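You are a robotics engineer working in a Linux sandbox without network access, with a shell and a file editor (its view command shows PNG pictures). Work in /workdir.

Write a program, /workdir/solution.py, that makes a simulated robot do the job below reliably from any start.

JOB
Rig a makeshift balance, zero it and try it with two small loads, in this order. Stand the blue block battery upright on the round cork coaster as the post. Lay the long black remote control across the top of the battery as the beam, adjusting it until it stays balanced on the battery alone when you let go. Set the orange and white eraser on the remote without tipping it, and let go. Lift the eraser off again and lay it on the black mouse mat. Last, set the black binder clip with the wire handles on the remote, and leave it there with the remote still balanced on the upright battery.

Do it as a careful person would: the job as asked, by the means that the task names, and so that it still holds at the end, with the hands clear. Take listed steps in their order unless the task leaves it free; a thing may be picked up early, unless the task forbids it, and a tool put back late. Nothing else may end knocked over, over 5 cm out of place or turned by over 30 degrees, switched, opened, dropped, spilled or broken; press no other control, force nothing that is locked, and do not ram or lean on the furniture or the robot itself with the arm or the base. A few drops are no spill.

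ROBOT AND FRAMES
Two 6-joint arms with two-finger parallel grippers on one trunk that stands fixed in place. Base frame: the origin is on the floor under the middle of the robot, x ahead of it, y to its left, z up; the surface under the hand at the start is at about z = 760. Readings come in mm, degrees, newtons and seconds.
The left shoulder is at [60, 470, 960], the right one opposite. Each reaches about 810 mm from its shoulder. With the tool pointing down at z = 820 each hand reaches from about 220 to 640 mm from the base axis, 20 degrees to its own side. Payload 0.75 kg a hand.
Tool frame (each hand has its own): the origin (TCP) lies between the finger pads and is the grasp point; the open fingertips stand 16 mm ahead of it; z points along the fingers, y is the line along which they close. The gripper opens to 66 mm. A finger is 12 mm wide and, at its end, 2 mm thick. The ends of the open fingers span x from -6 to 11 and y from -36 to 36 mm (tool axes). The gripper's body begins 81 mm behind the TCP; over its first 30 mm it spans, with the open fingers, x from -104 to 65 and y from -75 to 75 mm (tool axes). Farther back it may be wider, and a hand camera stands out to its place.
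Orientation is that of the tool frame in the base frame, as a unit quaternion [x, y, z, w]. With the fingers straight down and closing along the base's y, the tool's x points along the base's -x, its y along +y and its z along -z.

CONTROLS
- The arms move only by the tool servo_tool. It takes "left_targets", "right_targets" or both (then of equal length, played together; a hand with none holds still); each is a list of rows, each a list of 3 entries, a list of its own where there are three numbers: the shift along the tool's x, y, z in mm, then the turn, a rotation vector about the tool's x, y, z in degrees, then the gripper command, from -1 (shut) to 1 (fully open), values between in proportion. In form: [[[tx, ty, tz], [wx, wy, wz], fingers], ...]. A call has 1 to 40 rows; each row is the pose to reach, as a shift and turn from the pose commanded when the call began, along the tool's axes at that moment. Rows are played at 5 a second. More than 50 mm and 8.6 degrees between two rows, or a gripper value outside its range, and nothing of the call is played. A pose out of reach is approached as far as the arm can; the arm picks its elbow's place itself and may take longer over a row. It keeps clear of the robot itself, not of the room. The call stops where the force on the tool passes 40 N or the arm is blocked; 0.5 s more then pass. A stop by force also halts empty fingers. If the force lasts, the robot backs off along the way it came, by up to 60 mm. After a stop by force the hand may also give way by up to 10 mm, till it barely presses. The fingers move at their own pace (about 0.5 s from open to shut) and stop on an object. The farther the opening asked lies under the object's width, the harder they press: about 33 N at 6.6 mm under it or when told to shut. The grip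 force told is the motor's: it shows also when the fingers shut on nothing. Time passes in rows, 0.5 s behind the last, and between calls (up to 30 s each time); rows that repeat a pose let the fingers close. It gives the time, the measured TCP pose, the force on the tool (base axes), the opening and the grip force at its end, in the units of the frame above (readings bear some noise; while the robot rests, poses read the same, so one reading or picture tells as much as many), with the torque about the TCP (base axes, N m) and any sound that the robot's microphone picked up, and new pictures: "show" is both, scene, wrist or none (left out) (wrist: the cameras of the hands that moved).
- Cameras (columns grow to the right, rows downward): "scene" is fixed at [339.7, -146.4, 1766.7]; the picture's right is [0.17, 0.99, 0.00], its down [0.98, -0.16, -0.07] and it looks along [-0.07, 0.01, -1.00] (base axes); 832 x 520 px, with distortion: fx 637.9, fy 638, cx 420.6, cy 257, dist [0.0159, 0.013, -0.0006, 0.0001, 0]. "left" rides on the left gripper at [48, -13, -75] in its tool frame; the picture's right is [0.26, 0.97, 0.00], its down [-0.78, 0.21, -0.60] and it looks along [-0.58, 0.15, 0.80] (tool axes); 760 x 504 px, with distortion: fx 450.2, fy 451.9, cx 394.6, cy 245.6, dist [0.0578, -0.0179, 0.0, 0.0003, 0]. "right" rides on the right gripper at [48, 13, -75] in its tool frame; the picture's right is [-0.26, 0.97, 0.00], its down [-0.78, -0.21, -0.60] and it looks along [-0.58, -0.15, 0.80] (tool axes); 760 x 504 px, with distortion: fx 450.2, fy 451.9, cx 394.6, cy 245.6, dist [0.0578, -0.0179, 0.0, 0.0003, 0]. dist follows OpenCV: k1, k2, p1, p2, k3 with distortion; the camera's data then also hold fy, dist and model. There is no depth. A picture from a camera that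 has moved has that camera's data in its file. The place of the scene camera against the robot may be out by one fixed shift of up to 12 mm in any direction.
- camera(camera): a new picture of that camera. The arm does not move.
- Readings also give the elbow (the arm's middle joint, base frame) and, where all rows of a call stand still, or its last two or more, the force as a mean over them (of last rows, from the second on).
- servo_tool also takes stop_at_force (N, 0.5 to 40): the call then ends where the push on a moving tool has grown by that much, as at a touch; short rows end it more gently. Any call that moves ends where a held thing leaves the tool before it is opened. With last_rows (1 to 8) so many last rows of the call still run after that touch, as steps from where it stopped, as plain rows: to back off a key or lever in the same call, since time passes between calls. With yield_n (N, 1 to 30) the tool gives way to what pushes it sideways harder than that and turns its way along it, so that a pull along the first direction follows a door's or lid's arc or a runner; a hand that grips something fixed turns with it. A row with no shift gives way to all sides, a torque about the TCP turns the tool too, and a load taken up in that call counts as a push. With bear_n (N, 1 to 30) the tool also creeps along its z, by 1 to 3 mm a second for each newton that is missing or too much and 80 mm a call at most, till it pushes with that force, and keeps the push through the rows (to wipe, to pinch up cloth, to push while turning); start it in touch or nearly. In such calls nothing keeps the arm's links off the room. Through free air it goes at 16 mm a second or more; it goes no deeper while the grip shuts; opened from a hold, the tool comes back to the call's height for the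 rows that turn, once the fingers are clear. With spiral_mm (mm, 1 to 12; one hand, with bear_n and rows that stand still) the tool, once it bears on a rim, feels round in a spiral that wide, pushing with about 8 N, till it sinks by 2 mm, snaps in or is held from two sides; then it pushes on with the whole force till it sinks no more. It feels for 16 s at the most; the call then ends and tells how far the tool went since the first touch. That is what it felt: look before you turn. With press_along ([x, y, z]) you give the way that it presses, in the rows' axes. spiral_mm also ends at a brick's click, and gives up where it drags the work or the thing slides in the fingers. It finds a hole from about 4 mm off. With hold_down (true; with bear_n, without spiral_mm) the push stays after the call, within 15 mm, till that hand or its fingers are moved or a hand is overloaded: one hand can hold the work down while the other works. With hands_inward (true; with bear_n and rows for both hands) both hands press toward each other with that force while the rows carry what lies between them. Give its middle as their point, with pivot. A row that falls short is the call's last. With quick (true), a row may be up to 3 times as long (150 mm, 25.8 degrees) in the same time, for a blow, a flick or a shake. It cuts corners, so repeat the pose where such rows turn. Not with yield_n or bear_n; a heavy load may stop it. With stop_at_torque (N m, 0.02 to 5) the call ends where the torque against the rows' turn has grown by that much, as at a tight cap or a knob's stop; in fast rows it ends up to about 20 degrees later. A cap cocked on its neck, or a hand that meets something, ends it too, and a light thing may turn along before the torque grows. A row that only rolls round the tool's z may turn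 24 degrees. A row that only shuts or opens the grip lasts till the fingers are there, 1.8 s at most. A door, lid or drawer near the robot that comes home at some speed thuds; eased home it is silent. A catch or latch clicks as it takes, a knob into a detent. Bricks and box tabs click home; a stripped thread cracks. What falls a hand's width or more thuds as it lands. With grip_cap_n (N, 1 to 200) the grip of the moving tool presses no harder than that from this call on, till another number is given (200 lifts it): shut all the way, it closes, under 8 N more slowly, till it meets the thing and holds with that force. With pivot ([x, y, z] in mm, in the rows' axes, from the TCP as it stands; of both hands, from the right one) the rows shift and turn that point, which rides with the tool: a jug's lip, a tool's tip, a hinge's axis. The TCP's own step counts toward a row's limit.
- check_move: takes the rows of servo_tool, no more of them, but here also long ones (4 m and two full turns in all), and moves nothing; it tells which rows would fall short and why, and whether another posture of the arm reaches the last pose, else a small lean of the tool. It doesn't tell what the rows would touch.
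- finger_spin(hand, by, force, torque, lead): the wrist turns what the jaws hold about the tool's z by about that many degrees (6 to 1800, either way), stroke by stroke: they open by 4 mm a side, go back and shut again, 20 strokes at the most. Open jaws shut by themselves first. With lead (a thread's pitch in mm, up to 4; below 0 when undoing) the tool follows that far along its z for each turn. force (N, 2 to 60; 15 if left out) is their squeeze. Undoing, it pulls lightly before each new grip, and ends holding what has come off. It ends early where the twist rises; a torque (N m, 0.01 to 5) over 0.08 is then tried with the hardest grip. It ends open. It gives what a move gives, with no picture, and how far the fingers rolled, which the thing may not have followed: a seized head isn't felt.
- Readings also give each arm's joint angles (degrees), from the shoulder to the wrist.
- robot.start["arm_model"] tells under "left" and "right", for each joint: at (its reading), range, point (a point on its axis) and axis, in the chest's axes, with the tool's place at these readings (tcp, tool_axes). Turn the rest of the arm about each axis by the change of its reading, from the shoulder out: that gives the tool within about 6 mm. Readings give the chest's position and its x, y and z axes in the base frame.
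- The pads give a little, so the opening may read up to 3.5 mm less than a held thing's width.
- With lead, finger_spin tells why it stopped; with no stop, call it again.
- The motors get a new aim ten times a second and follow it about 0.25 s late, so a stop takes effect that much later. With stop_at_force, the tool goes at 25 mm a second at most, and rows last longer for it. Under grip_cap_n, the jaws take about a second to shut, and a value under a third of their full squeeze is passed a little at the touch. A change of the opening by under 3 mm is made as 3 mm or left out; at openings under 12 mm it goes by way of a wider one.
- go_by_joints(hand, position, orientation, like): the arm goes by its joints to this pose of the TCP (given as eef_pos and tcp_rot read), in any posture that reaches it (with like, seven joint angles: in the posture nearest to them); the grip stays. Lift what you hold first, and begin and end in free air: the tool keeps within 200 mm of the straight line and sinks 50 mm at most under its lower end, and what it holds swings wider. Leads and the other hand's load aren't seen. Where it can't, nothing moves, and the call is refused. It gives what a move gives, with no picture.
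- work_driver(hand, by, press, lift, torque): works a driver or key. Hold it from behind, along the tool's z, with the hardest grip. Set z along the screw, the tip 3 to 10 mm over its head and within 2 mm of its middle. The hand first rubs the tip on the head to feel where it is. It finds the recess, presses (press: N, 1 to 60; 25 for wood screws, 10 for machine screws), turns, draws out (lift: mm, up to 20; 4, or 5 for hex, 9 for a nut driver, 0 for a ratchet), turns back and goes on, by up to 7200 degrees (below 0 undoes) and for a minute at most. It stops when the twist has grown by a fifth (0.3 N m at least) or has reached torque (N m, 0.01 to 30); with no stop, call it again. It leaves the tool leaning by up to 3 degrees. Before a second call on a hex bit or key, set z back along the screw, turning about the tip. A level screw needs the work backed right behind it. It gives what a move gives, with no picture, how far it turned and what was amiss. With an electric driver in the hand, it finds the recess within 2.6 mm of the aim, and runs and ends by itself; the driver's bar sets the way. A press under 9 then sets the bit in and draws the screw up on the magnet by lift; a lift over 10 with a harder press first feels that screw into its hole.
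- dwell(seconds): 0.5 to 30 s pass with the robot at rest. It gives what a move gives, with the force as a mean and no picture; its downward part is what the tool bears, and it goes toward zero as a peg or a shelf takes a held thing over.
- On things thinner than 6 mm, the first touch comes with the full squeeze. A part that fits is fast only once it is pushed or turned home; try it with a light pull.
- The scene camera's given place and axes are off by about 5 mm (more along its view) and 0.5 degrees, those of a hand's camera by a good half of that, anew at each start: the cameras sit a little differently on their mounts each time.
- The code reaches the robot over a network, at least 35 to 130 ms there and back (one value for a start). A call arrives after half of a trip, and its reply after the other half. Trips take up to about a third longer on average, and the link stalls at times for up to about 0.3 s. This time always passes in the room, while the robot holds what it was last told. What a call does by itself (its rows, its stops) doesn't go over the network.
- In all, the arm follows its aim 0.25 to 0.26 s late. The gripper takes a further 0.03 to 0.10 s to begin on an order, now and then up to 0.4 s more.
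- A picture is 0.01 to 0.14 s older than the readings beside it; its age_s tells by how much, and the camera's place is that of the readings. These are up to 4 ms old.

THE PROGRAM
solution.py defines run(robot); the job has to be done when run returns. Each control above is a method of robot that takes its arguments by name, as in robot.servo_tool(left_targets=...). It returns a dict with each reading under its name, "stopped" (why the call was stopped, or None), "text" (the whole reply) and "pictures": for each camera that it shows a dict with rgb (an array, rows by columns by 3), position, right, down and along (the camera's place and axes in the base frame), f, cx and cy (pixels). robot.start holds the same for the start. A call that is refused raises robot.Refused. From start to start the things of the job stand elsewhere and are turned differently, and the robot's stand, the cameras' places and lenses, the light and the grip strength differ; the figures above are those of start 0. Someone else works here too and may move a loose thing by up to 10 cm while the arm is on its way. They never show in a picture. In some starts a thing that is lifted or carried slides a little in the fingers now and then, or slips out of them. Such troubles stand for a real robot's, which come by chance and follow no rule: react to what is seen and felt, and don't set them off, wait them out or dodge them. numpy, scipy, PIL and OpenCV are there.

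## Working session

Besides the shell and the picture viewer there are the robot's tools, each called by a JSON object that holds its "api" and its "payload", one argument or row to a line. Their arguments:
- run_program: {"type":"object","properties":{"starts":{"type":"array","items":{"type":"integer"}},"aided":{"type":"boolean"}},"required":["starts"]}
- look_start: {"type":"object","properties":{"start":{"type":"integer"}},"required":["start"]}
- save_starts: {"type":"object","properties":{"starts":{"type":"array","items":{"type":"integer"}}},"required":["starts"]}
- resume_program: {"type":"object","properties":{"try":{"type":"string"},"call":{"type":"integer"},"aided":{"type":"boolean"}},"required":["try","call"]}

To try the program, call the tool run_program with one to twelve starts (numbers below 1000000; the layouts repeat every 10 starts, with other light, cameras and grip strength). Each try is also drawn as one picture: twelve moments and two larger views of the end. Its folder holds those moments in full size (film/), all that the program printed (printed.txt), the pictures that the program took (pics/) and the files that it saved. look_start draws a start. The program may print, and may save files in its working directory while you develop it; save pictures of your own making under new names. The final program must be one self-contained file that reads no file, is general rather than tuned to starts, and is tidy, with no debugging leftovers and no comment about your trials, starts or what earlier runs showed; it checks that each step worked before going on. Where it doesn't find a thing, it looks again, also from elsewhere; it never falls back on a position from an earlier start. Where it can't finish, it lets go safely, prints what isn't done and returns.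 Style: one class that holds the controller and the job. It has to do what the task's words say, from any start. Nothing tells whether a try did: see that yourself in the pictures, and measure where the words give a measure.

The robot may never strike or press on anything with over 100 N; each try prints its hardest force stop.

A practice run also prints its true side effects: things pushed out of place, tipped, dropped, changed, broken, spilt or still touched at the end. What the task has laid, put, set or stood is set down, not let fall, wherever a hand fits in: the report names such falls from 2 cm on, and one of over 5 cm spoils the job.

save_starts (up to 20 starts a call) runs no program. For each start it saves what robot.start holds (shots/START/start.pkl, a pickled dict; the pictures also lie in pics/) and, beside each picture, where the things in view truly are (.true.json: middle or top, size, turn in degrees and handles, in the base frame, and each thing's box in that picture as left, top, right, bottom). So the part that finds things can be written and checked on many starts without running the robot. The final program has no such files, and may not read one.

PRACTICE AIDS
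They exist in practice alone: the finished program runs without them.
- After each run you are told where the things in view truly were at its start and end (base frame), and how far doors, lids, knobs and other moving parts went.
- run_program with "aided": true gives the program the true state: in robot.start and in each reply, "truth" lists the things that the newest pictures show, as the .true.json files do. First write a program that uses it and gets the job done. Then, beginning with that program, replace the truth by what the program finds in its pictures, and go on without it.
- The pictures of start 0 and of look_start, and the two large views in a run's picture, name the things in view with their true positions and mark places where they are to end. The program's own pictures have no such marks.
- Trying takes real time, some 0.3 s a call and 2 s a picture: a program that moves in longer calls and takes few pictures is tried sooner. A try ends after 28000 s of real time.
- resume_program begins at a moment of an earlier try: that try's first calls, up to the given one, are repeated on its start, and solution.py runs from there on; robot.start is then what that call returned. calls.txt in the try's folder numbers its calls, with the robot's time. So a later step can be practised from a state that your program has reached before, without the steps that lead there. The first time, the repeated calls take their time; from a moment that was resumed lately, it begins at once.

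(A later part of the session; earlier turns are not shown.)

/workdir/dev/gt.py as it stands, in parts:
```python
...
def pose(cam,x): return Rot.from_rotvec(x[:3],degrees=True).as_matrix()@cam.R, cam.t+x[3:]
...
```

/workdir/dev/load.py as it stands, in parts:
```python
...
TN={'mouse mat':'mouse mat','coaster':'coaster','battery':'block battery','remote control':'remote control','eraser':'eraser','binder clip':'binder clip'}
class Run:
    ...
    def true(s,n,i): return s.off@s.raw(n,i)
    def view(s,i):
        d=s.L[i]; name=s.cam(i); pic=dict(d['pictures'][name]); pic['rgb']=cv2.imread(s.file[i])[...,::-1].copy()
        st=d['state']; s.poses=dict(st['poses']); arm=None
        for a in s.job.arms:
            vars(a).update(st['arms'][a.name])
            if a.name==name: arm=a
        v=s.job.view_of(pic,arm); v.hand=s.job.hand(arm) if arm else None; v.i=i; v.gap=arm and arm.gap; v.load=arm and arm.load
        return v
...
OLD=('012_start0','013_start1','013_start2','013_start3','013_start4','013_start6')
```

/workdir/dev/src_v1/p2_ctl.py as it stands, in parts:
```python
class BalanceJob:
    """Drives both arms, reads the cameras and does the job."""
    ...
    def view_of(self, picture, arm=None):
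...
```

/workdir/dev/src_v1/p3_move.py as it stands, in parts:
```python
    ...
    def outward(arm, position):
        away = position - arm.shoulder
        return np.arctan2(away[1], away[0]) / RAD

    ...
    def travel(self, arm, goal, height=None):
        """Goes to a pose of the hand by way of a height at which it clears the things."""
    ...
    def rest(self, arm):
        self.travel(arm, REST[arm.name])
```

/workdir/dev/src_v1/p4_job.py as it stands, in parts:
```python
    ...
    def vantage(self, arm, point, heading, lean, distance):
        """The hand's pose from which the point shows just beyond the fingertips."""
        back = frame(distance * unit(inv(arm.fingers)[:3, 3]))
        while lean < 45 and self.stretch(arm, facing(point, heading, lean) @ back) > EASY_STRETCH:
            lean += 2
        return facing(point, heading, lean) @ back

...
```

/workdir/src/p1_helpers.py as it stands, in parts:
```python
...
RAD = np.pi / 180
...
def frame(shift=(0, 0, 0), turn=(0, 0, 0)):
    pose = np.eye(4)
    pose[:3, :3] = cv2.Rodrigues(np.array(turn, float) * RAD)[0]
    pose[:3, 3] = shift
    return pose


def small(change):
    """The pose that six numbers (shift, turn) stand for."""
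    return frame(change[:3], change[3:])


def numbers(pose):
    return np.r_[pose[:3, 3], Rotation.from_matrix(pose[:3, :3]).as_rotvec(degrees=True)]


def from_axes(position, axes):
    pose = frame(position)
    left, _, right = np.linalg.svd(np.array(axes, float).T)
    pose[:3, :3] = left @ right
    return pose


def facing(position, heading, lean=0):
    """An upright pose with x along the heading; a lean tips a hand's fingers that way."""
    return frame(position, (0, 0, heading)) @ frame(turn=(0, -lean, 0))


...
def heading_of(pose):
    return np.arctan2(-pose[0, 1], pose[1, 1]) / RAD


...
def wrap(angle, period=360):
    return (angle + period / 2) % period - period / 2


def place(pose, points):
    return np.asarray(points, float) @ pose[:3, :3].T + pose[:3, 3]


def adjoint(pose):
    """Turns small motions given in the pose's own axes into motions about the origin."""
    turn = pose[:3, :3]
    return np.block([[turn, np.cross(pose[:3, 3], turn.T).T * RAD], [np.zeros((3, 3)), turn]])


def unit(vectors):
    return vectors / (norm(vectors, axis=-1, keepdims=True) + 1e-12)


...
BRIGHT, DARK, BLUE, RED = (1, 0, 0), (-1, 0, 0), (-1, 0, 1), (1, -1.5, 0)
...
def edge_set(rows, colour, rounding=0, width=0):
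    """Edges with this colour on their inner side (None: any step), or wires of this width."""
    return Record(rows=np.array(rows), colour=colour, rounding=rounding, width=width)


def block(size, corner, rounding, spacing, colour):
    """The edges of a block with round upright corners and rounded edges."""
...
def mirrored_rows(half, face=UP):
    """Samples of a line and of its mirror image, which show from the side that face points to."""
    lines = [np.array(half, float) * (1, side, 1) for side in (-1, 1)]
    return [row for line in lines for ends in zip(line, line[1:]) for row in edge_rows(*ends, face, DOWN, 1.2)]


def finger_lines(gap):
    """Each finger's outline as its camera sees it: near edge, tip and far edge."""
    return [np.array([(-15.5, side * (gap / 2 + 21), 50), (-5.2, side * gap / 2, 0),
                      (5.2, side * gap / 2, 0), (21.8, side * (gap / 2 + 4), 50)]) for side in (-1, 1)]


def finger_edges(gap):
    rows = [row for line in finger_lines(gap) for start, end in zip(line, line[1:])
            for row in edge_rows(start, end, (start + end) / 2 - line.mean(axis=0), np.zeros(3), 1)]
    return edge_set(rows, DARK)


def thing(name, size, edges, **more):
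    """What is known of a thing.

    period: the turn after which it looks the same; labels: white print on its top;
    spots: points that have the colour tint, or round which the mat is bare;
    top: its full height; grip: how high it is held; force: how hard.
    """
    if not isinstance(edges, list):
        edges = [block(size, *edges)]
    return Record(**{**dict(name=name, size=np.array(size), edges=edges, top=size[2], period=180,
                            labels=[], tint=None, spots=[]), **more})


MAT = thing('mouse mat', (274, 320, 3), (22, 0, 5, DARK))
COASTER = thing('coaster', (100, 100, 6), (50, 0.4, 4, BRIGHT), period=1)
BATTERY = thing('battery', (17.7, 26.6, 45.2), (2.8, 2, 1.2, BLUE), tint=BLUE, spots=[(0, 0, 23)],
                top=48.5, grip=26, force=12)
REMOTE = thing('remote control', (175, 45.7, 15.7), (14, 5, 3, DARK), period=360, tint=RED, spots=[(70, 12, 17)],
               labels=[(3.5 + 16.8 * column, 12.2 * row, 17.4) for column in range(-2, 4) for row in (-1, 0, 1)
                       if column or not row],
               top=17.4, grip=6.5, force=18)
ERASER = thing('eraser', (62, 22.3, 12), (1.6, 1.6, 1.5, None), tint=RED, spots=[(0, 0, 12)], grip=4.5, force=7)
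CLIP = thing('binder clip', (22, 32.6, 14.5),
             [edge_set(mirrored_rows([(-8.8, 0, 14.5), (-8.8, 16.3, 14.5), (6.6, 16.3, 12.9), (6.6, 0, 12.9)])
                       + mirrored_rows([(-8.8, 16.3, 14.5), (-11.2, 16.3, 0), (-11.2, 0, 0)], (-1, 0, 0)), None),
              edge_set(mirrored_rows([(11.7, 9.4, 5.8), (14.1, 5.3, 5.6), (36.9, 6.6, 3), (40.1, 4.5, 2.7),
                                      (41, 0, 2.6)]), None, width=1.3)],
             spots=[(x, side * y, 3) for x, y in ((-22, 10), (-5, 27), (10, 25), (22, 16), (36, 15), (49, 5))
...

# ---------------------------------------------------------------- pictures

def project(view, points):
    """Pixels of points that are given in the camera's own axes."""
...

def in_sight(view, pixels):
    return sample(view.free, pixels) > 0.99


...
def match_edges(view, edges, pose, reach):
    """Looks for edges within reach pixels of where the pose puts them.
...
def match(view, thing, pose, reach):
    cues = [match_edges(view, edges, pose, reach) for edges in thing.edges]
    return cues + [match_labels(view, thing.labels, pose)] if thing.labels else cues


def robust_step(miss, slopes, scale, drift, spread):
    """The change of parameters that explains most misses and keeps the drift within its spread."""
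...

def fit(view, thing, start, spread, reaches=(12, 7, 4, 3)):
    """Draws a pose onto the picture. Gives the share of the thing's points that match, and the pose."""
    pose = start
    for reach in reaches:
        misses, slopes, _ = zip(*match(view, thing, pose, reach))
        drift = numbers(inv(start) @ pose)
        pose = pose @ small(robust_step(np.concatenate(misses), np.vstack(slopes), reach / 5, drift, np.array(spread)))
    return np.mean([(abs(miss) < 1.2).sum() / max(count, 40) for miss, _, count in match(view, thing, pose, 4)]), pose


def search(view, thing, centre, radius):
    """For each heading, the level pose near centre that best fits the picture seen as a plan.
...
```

```bash
cd /workdir; grep -H -E "STOP|SOUND" runs/01[23]*/trace.txt | cut -c1-200; grep -H "closed" runs/01[23]*/trace.txt | awk '{print}' | grep -E " 4[45]\.[0-9]+$" | cut -c1-150
cat > dev/t_scene.py <<'E'
exec(open('/workdir/dev/load.py').read())
def truths(s):
    T={}
    for f in glob.glob(f'/workdir/shots/{s%10}/pics/*.true.json')+glob.glob(f'/workdir/shots/{s%10+10}/pics/*.true.json'):
        for t in json.load(open(f))['things']: T[t['name']]=t
    return T
def go(s,v):
    T=truths(s); o='%2d'%s; t0=time.time()
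    for n in (MAT,COASTER,BATTERY,REMOTE,ERASER,CLIP):
        if n is MAT or n is REMOTE: sc,p=search(v,n,np.array([420,0,760.]),300)[0]
        else: sc,p=search(v,n,mat[:3,3]+[0,0,3],160)[0]
        if n is MAT: mat=p
        t=T[TN[n.name]]; o+=' |%s %.2f %4.0f %4.0f %3.0f'%(n.name[:3],sc,*(p[:2,3]-t['centre'][:2]),wrap(heading_of(p)-t['yaw']-(0 if n is ERASER else 90),n.period))
    print(o,'%.1fs'%(time.time()-t0),v.pose[:3,3].round())
for r in OLD+('013_start5',):
    R=Run(r); go(int(r[-1]),R.view(R.idx[0]))
for s in range(7,20):
    st=pickle.load(open(f'/workdir/shots/{s}/start.pkl','rb')); j=BalanceJob(Record(start=st)); go(s,j.view_of(st['pictures']['scene'])); 
    if s<12: print('     ',st['left_eef_pos'],st['right_eef_pos'],st['right_tcp_rot'])
E
python3 dev/t_scene.py
```

```text
runs/013_start5/trace.txt:  STOP 67 servo_tool stopped in row 36 (right hand): the arm was blocked; the commanded pose is now the measured one
runs/013_start5/trace.txt:  STOP 68 servo_tool stopped in row 8 (right hand): the arm was blocked (forearm on something outside); the commanded pose is now the measured one
runs/013_start5/trace.txt:  STOP 88 servo_tool stopped in row 21 (right hand): the arm was blocked (forearm on something outside); the commanded pose is now the measured one
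runs/013_start5/trace.txt:  STOP 89 servo_tool stopped in row 7 (right hand): the arm was blocked (forearm on something outside); the commanded pose is now the measured one
runs/012_start0/trace.txt: 92   180 closed [-2.67 -0.71 -5.78  0.02 27.17  0.23] 45.40
runs/013_start1/trace.txt: 94   182 closed [  -1.38    0.07   -5.89  -23.75    0.09 -178.34] 45.50
runs/013_start2/trace.txt:104   197 closed [-5.38 -0.63 -4.62 -0.10 35.25  0.05] 45.50
runs/013_start3/trace.txt: 99   201 closed [  -4.08   -0.50   -5.79  -40.99   -0.46 -175.22] 45.60
runs/013_start4/trace.txt:100   189 closed [-2.19  0.32 -6.04  0.14 16.38  0.04] 45.60
runs/013_start6/trace.txt:104   202 closed [-2.63  0.10 -6.12 -0.13 16.33  0.20] 45.50
 0 |mou 0.91  -10  -12   1 |coa 0.97  -12  -10   0 |bat 0.87   -9  -14   8 |rem 0.87  -12   -8  -2 |era 0.91  -12  -11  -1 |bin 0.44   73  -34 -86 3.8s [ 340.00 -146.00 1767.00]
 1 |mou 0.91   12   -2   0 |coa 0.98   12   -1   0 |bat 0.83   12   -5   0 |rem 0.80   13    1   3 |era 0.93   11   -1  -1 |bin 0.62   10  -17   2 3.7s [  356.00    68.00  1770.00]
 2 |mou 0.97   -1  -15   0 |coa 0.98   -2  -14   0 |bat 0.86   -3  -16   0 |rem 0.65   -1  -12  -1 |era 0.93   -3  -15  -1 |bin 0.61   -5  -32   2 3.8s [ 637.00  -13.00 1734.00]
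 3 |mou 0.86    2   14   1 |coa 0.98    1   15   0 |bat 0.88    1   15   0 |rem 0.93   -1   16   0 |era 0.91    1   16  -1 |bin 0.61    1   -1   2 3.5s [   37.00     2.00  1708.00]
 4 |mou 0.79   -1    8   0 |coa 0.98   -1    8   0 |bat 0.82   -2    8   0 |rem 0.79    1   10  -1 |era 0.92   -1    7  -1 |bin 0.58   -2   -6   2 3.7s [  722.00    48.00  2047.00]
 6 |mou 0.83   -8   14   1 |coa 0.98  -10   14   0 |bat 0.77   -7   13   8 |rem 0.96   -9   15   1 |era 0.92   -9   14  -1 |bin 0.60  -10   -2   2 3.7s [  -7.00   31.00 1692.00]
 5 |mou 0.87   -5  -14   0 |coa 0.98   -5  -14   0 |bat 0.86   -5  -16   0 |rem 0.92   -6  -14   0 |era 0.92   -5  -15  -1 |bin 0.57   -6  -31   2 4.0s [ 238.00   -4.00 1748.00]
 7 |mou 0.97   12    5  -1 |coa 0.98   11    3   0 |bat 0.82   10    3   0 |rem 0.70   15    9   0 |era 0.95   11    4  -1 |bin 0.49    9  -12  -6 3.4s [  711.00   267.00  2033.00]
      [330.9, 125.5, 1014.0] [312.2, -166.2, 1056.4] [0.002, 1.0, -0.004, -0.003]
 8 |mou 0.95    3    5   0 |coa 0.97    2    3   0 |bat 0.75    2    6   0 |rem 0.76   10    4  -7 |era 0.92    1    2   4 |bin 0.46   -0  -12  -2 3.8s [  558.00   134.00  1730.00]
      [283.0, 65.3, 1087.4] [323.2, -143.1, 1005.0] [-0.001, 1.0, -0.003, -0.004]
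 9 |mou 0.95   18   10   0 |coa 0.98   16   11   0 |bat 0.84   15    9   0 |rem 0.65   23   10   7 |era 0.94   16   10   4 |bin 0.60   17   -4  -2 3.6s [ 587.00 -156.00 2085.00]
      [284.9, 56.9, 1049.1] [348.6, -231.4, 1082.5] [0.0, 1.0, -0.003, -0.004]
10 |mou 0.84   -1    4   1 |coa 0.72    1    4   0 |bat 0.91    0    2   0 |rem 0.93   -1    7   1 |era 0.89   -1    4  -1 |bin 0.61   -1  -13  -2 3.5s [  123.00    56.00  1747.00]
      [349.0, 57.1, 1025.8] [351.0, -225.9, 989.8] [0.001, 1.0, -0.003, -0.002]
11 |mou 0.76   18    1   0 |coa 0.99   15    2   0 |bat 0.89   15    0  -2 |rem 0.73   17    3   3 |era 0.92   15    1  -1 |bin 0.61   15  -14  -2 3.7s [  566.00    10.00  1736.00]
      [347.0, 69.2, 998.9] [314.2, -162.5, 1050.0] [0.0, 1.0, -0.003, -0.004]
12 |mou 0.96    6   -8   1 |coa 0.98    2   -7   0 |bat 0.82    2   -9  -2 |rem 0.70   -1   -3  -1 |era 0.94    0   -8  -1 |bin 0.56    0  -26   2 3.8s [ 694.00  -40.00 1713.00]
13 |mou 0.74   12   10   0 |coa 0.99   10   12   0 |bat 0.84   10   10   0 |rem 0.93   10   14   0 |era 0.90   10   11  -1 |bin 0.60   10   -4  -2 3.7s [  67.00 -241.00 1695.00]
14 |mou 0.77    8    8   0 |coa 0.73    7    8   0 |bat 0.85    7    8   0 |rem 0.73    8    8   2 |era 0.91    8    7  -1 |bin 0.63    7   -8  -2 3.8s [ 238.00   -9.00 1763.00]
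15 |mou 0.96    2    5   0 |coa 0.98    3    5   0 |bat 0.83    2    3   0 |rem 0.79    3    5   0 |era 0.91    1    4  -1 |bin 0.59    1  -11  -2 3.8s [ 626.00 -137.00 1706.00]
16 |mou 0.85    1   -5   0 |coa 0.78    3   -6   0 |bat 0.80    1   -8  -2 |rem 0.89    2   -6   1 |era 0.92    2   -7  -1 |bin 0.70    1  -22   2 3.5s [  138.00    57.00  1738.00]
17 |mou 0.81    3    5   1 |coa 0.98    3    6   0 |bat 0.88    2    7   0 |rem 0.75    2   13   0 |era 0.92    2    7  -1 |bin 0.55    1   -8  -6 3.9s [ 229.00 -199.00 1725.00]
18 |mou 0.91   -4   -2   0 |coa 0.98   -5   -3   0 |bat 0.91   -4   -5   0 |rem 0.71   -5   -2   1 |era 0.92   -4   -3  -1 |bin 0.56   -4  -19   2 3.9s [  465.00    59.00  1755.00]
19 |mou 0.87   -1   -5   0 |coa 0.98   -2   -3   0 |bat 0.80   -2   -4  -2 |rem 0.71    2   -2   7 |era 0.73   -5   -3   4 |bin 0.63   -3  -21  -2 3.9s [  570.00    90.00  1724.00]
```

```bash
cd /workdir; python3 - <<'E'
import re
p='src/p1_helpers.py'; s=open(p).read()
old=s[s.index("def thing(name, size, edges, **more):"):s.index("# ---------------------------------------------------------------- pictures")]
new='''def kind(name, size, edges, **more):
    """What is known of a thing.

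    period: the turn after which it looks the same; labels: white print on its top;
    spots: points that have the colour tint, or round which the mat is bare;
    enough: the share of its points that a picture has to bear out;
    top: its full height; grip: how high it is held; force: how hard.
    """
    if not isinstance(edges, list):
        edges = [block(size, *edges)]
    return Record(**{**dict(name=name, size=np.array(size), edges=edges, top=size[2], period=180,
                            labels=[], tint=None, spots=[], enough=0.55), **more})


MAT = kind('mouse mat', (274, 320, 3), (22, 0, 5, DARK))
COASTER = kind('coaster', (100, 100, 6), (50, 0.4, 4, BRIGHT), period=1, enough=0.45)
BATTERY = kind('battery', (17.7, 26.6, 45.2), (2.8, 2, 1.2, BLUE), tint=BLUE, spots=[(0, 0, 23)],
               enough=0.7, top=48.5, grip=26, force=12)
REMOTE = kind('remote control', (175, 45.7, 15.7), (14, 5, 3, DARK), period=360, tint=RED, spots=[(70, 12, 17)],
              labels=[(3.5 + 16.8 * column, 12.2 * row, 17.4) for column in range(-2, 4) for row in (-1, 0, 1)
                      if column or not row],
              top=17.4, grip=6.5, force=18)
ERASER = kind('eraser', (62, 22.3, 12), (1.6, 1.6, 1.5, None), tint=RED, spots=[(0, 0, 12)], grip=4.5, force=7)
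CLIP = kind('binder clip', (22, 32.6, 14.5),
            [edge_set(mirrored_rows([(-8.8, 0, 14.5), (-8.8, 16.3, 14.5), (6.6, 16.3, 12.9), (6.6, 0, 12.9)])
                      + mirrored_rows([(-8.8, 16.3, 14.5), (-11.2, 16.3, 0), (-11.2, 0, 0)], (-1, 0, 0)), None),
             edge_set(mirrored_rows([(11.7, 9.4, 5.8), (14.1, 5.3, 5.6), (36.9, 6.6, 3), (40.1, 4.5, 2.7),
                                     (41, 0, 2.6)]), None, width=1.3)],
            spots=[(x, side * y, 3) for x, y in ((-22, 10), (-5, 27), (10, 25), (22, 16), (36, 15), (49, 5))
                   for side in (-1, 1)],
            period=360, enough=0.43, grip=5.5, force=10)


def bounds(thing):
    """The lowest and the highest corner of the box round a thing."""
    points = np.vstack([edges.rows[:, 0] + side * edges.rounding for edges in thing.edges for side in (-1, 1)])
    return points.min(axis=0), points.max(axis=0)


def distances(points, pose, low, high):
    """How far points lie from a box."""
    local = place(inv(pose), points)
    return norm(local - np.clip(local, low, high), axis=-1)


def hand_balls(gap):
    """Balls that fill a hand: centre and radius."""
    fingers = [(x, gap / 2 + y, z, radius) for x, y, z, radius in
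               ((0, 2, 4, 5), (1, 5, 18, 10), (3, 10, 45, 19), (5, 12, 75, 25))]
    half = np.array(fingers + [(-44, 13, 89, 20), (-30, 45, 120, 30), (20, 45, 120, 30), (78, 45, 120, 30)])
    return np.vstack([half, half * (1, -1, 1, 1)])


'''
s=s.replace(old,new); open(p,'w').write(s)
E
cat > src/p1b_const.py <<'E'


# ---------------------------------------------------------------- the robot and the room

JOINTS = [0, 1, 3, 4, 5, 6]  # the other joint is always at zero
TOOL_TO_HAND = frame((4, 0, 14), (0, 180, 0))
EASY_STRETCH, FULL_STRETCH = 560, 592  # from the shoulder to the wrist

# Friction holds each joint anywhere within a band round its aim: the band's middle and half
# width, how much of a miss corrects its leading edge, and how much of that the other edge.
BAND_MIDDLE = np.array([0, -0.6, 0.1, 0, -0.25, 0])
BAND_HALF = np.array([0.08, 1.1, 0.25, 0.06, 0.2, 0.04])
BAND_LEARNING = np.array([0.5, 0.8, 0.5, 0.4, 0.4, 0.4])
BAND_SHARING = np.array([1, 0.4, 0.8, 1, 0.9, 1])

# How far a fit may go: for an arm (joint zeros, base, camera mount), the mat and the coaster,
# one picture's camera, a thing at rest, a thing fast in the fingers and one that slides in them.
ARM_SPREAD = np.r_[1.5, 1.5, 1.5, 3, 3, 3, 2, 2, 5, 0.3, 0.3, 0.3, 3, 3, 3, 0.3, 0.3, 0.3]
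MARK_SPREAD = np.r_[20, 20, 1e-3, 1e-3, 1e-3, 2]
VIEW_SPREAD = np.r_[0.4, 0.4, 0.4, 0.1, 0.1, 0.1]
LYING = (6, 6, 0.3, 0.1, 0.1, 12)
FAST = (0.4, 0.3, 0.4, 0.2, 0.3, 0.3)
SLIDING = (5, 0.3, 5, 0.3, 10, 0.5)

DESK = 760
DESK_MIDDLE = np.array([420, 0, DESK])
COMPUTER = (-96, -600, 0), (400, -188, 600)  # the case beside the mat, in the mat's frame
CRUISE, HOVER = DESK + 125, 18
REST = {'left': facing((270, 310, 990), -35), 'right': facing((250, -200, 990), 30)}

# The views of the coaster from which an arm is calibrated: swing, lean, distance, shift toward the mat.
SURVEY = [(0, 0, 200, 30), (35, 10, 170, 40), (10, 25, 190, 10), (-25, 15, 170, 30),
          (-10, 0, 130, 20), (20, 5, 130, 40), (0, 30, 230, 40)]
SETBACKS = 12


class BalanceJob:
    """Drives both arms, reads the cameras and does the job.

    A step that goes wrong raises RuntimeError. The hands are then cleared, and the job goes on
    from the first step whose result no longer shows.
    """

    def __init__(self, robot):
        self.robot = robot
        self.arms = self.left, self.right = [self.new_arm(name, robot.start) for name in ('left', 'right')]
        self.things = [Record(**vars(each), pose=None) for each in (MAT, COASTER, BATTERY, REMOTE, ERASER, CLIP)]
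        self.mat, self.coaster, self.battery, self.remote, self.eraser, self.clip = self.things
        self.survey_views = []
        self.calibrated = self.eraser_tried = False
E
cat > src/p2_ctl.py <<'E'

    # ------------------------------------------------------------ arm model

    def new_arm(self, name, start):
        model, chest = start['arm_model'][name], np.array(start['chest position'])
        points = np.array(model['point'])[JOINTS] + chest
        arm = Record(name=name, points=points, axes=unit(np.array(model['axis'], float)[JOINTS]),
                     zero=np.array(model['at'])[JOINTS], shoulder=points[1],
                     home=from_axes(model['tcp'] + chest, model['tool_axes']),
                     errors=np.zeros(len(ARM_SPREAD)), opening=66, load=None, hold=None,
                     lead={side: BAND_MIDDLE + side * BAND_HALF for side in (-1, 1)})
        self.take_readings(arm, start)
        arm.command, arm.aim = arm.tool, arm.q
        arm.mount = inv(arm.tool) @ self.camera_as_given(start['pictures'][name])
        arm.fingers = inv(arm.mount) @ TOOL_TO_HAND
        return arm

    def take_readings(self, arm, reply):
        axes = Rotation.from_quat(reply[arm.name + '_tcp_rot']).as_matrix().T
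        arm.tool = from_axes(reply[arm.name + '_eef_pos'], axes)
        arm.q = self.solve(arm, arm.tool, np.array(reply[arm.name + '_joint angles'])[JOINTS])
        arm.gap = reply[arm.name + '_finger_gap']
        if arm.load:
            arm.load.pose = self.hand(arm) @ arm.hold

    @staticmethod
    def chain(arm, q):
        """The tool's pose at these joint angles, and how each joint moves it."""
        pose, motions = np.eye(4), []
        for point, axis, angle in zip(arm.points, arm.axes, q - arm.zero):
            turned = pose[:3, :3] @ axis
            motions.append(np.r_[np.cross(place(pose, point), turned) * RAD, turned])
            pose = pose @ frame(point, axis * angle) @ frame(-point)
        return pose @ arm.home, np.array(motions).T

    def solve(self, arm, tool, q):
        """The joint angles near q that bring the tool to a pose."""
        for _ in range(30):
            pose, motions = self.chain(arm, q)
            miss = numbers(inv(pose) @ tool)
            if norm(miss) < 1e-3:
                break
            slopes = np.linalg.solve(adjoint(pose), motions)
            step = np.linalg.solve(slopes.T @ slopes + 1e-4 * np.eye(6), slopes.T @ miss)
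            q = q + step / max(1, abs(step).max() / 15)
        return q

    @staticmethod
    def base_of(arm):
        return frame(arm.shoulder) @ small(arm.errors[6:12]) @ frame(-arm.shoulder)

    def camera_at(self, arm, q):
        """Where the hand's camera truly is, and how that changes with the arm's errors."""
        tool, motions = self.chain(arm, q + arm.errors[:6])
        camera = self.base_of(arm) @ tool @ arm.mount @ small(arm.errors[12:])
        return camera, np.c_[motions, adjoint(frame(arm.shoulder)), adjoint(camera)]

    def hand(self, arm):
        return self.camera_at(arm, arm.q)[0] @ arm.fingers

    def joints_for(self, arm, hand, near):
        tool = inv(self.base_of(arm)) @ hand @ inv(arm.mount @ small(arm.errors[12:]) @ arm.fingers)
        return self.solve(arm, tool, near + arm.errors[:6]) - arm.errors[:6]

    # ------------------------------------------------------------ pictures

    @staticmethod
    def camera_as_given(picture):
        return from_axes(picture['position'], [picture[axis] for axis in ('right', 'down', 'along')])

    def look(self, arm=None):
        """A new view from a hand's camera, or else from the scene camera."""
        name = arm.name if arm else 'scene'
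        return self.view_of(self.robot.camera(camera=name)['pictures'][name], arm)

    def view_of(self, picture, arm):
        rgb = picture['rgb'].astype(np.float32)
        view = Record(rgb=rgb, free=all_free(rgb), arm=arm, pose=self.camera_as_given(picture),
                      focal=np.array([picture['f'], picture['fy']]), distortion=picture['dist'],
                      centre=np.array([picture['cx'], picture['cy']]))
        if arm:
            view.q, view.pose = arm.q, self.camera_at(arm, arm.q)[0]
            for line in finger_lines(arm.gap):
                near, corner, other, far = project(view, place(arm.fingers, line))
                ends = [tip + 1000 * unit(end - tip) for tip, end in ((corner, near), (other, far))]
                view = without(view, [corner, other, *ends, sum(ends) - corner])
        return view

    # ------------------------------------------------------------ calibration

    def survey(self):
        """Finds the things, and learns where each hand truly is from views of the mat and the coaster."""
        self.survey_views = []
        for arm in (None, self.right, self.left):
            view = self.look(arm)
            _, self.mat.pose = search(view, self.mat, DESK_MIDDLE, 300)[0]
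            score, self.coaster.pose = search(view, self.coaster, self.top_of(self.mat), 180)[0]
            if score > 0.6:
                break
        else:
            raise RuntimeError('the mouse mat and the coaster were not found')
        self.mat.pose = facing(self.mat.pose[:3, 3], wrap(heading_of(self.mat.pose), 180))
        self.remote.pose = search(view, self.remote, DESK_MIDDLE, 300)[0][1]
        for thing in (self.battery, self.eraser, self.clip):
            thing.pose = search(view, thing, self.top_of(self.mat), 160)[0][1]
        for arm, side in ((self.left, -1), (self.right, 1)):
            point, views = self.coaster.pose[:3, 3], []
            inward = unit(self.top_of(self.mat) - point)
            for swing, lean, distance, shift in SURVEY:
                heading = self.outward(arm, point) + side * swing
                self.travel(arm, self.vantage(arm, point + shift * inward, heading, lean, distance))
                views.append(self.look(arm))
                self.add_survey_view(views[-1])
            if sum(view.arm is arm for view in self.survey_views) < 5:
                raise RuntimeError(f'the views of the {arm.name} hand do not agree')
            self.fit_fingers(arm, views)
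            self.rest(arm)
        self.calibrated = True

    def add_survey_view(self, view):
        """Calibrates with one more view, and leaves it out again if it does not fit."""
        before = view.arm.errors, self.mat.pose, self.coaster.pose
        view.slack = np.zeros(6)
        if not any(other.arm is view.arm for other in self.survey_views):
            shift = self.coaster.pose - search(view, self.coaster, self.coaster.pose[:3, 3], 80)[0][1]
            view.slack[:3] = shift[:3, 3] @ view.pose[:3, :3]
        self.survey_views.append(view)
        for reach in (30, 20, 12, 6, 3, 3):
            self.calibrate(reach)
        if min(share(view, mark, mark.pose) for mark in (self.mat, self.coaster)) < 0.4:
            self.survey_views.pop()
            view.arm.errors, self.mat.pose, self.coaster.pose = before

    def calibrate(self, newest_reach):
        """One step of fitting both arms' errors, the mat and the coaster to all survey views."""
        views, marks, size = self.survey_views, (self.mat, self.coaster), len(ARM_SPREAD)
        spread = np.r_[ARM_SPREAD, ARM_SPREAD, MARK_SPREAD, MARK_SPREAD, np.tile(VIEW_SPREAD, len(views))]
        misses, scales, rows = [], [], []
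        for index, view in enumerate(views):
            camera, motions = self.camera_at(view.arm, view.q)
            view.pose = camera @ small(view.slack)
            reach = newest_reach if view is views[-1] else 4
            for k, mark in enumerate(marks):
                miss, slopes, _ = match_edges(view, mark.edges[0], mark.pose, reach)
                by_camera = -slopes @ inv(adjoint(mark.pose))
                row = np.zeros((len(miss), len(spread)))
                row[:, size * (view.arm is self.right):][:, :size] = by_camera @ motions
                row[:, 2 * size + 6 * k:][:, :6] = slopes
                row[:, 2 * size + 12 + 6 * index:][:, :6] = by_camera @ adjoint(view.pose)
                misses.extend(miss)
                scales.extend([reach / 6] * len(miss))
                rows.append(row)
        drift = np.concatenate([arm.errors for arm in self.arms] + [np.zeros(12)] + [view.slack for view in views])
        step = robust_step(np.array(misses), np.vstack(rows), np.array(scales), drift, spread)
        for arm, change in zip(self.arms, step[:2 * size].reshape(2, -1)):
            arm.errors = arm.errors + change
        changes = step[2 * size:].reshape(-1, 6)
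        for mark, change in zip(marks, changes):
            mark.pose = mark.pose @ small(change)
        for view, change in zip(views, changes[2:]):
            view.slack = view.slack + change

    @staticmethod
    def fit_fingers(arm, views):
        """Finds the fingers in the camera's frame: they alone stay dark in all its pictures."""
        rgb = np.max([view.rgb for view in views], axis=0)
        view = Record(**dict(vars(views[0]), rgb=rgb, free=all_free(rgb), pose=np.eye(4)))
        fingers = Record(edges=[finger_edges(arm.gap)], labels=[])
        matched, pose = fit(view, fingers, arm.fingers, (4, 4, 4, 0.3, 0.3, 0.3), (35, 25, 15, 8, 4, 3))
        if matched < 0.35:
            raise RuntimeError(f'the {arm.name} fingers were not found')
        arm.fingers = pose
E
python3 - <<'E'
p='/workdir/src/p1_helpers.py'; s=open(p).read()
s=s.replace('''def in_sight(view, pixels):''','''def all_free(image):
    return np.pad(np.ones(np.subtract(image.shape[:2], 4), np.float32), 2)


def without(view, pixels):
    """The view with the patch that these pixels span marked as hidden."""
    patch = cv2.fillConvexPoly(np.zeros_like(view.free), cv2.convexHull(np.int32(pixels)), 1)
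    return Record(**dict(vars(view), free=view.free * (1 - cv2.dilate(patch, np.ones((9, 9))))))


def in_sight(view, pixels):''')
s=s.replace('''def fit(view, thing, start, spread, reaches=(12, 7, 4, 3)):
    """Draws a pose onto the picture. Gives the share of the thing's points that match, and the pose."""''','''def share(view, thing, pose):
    """The share of a thing's points that the picture shows where this pose puts them."""
    return np.mean([(abs(miss) < 1.2).sum() / max(count, 40) for miss, _, count in match(view, thing, pose, 4)])


def fit(view, thing, start, spread, reaches=(12, 7, 4, 3)):
    """Draws a pose onto the picture. Gives the share of points that match, and the pose."""''')
s=s.replace('''    return np.mean([(abs(miss) < 1.2).sum() / max(count, 40) for miss, _, count in match(view, thing, pose, 4)]), pose
''','''    return share(view, thing, pose), pose


def best_fit(view, thing, starts, spread):
    return max((fit(view, thing, start, spread) for start in starts), key=lambda pair: pair[0])
''')
open(p,'w').write(s)
E
```

```text
(no output)
```

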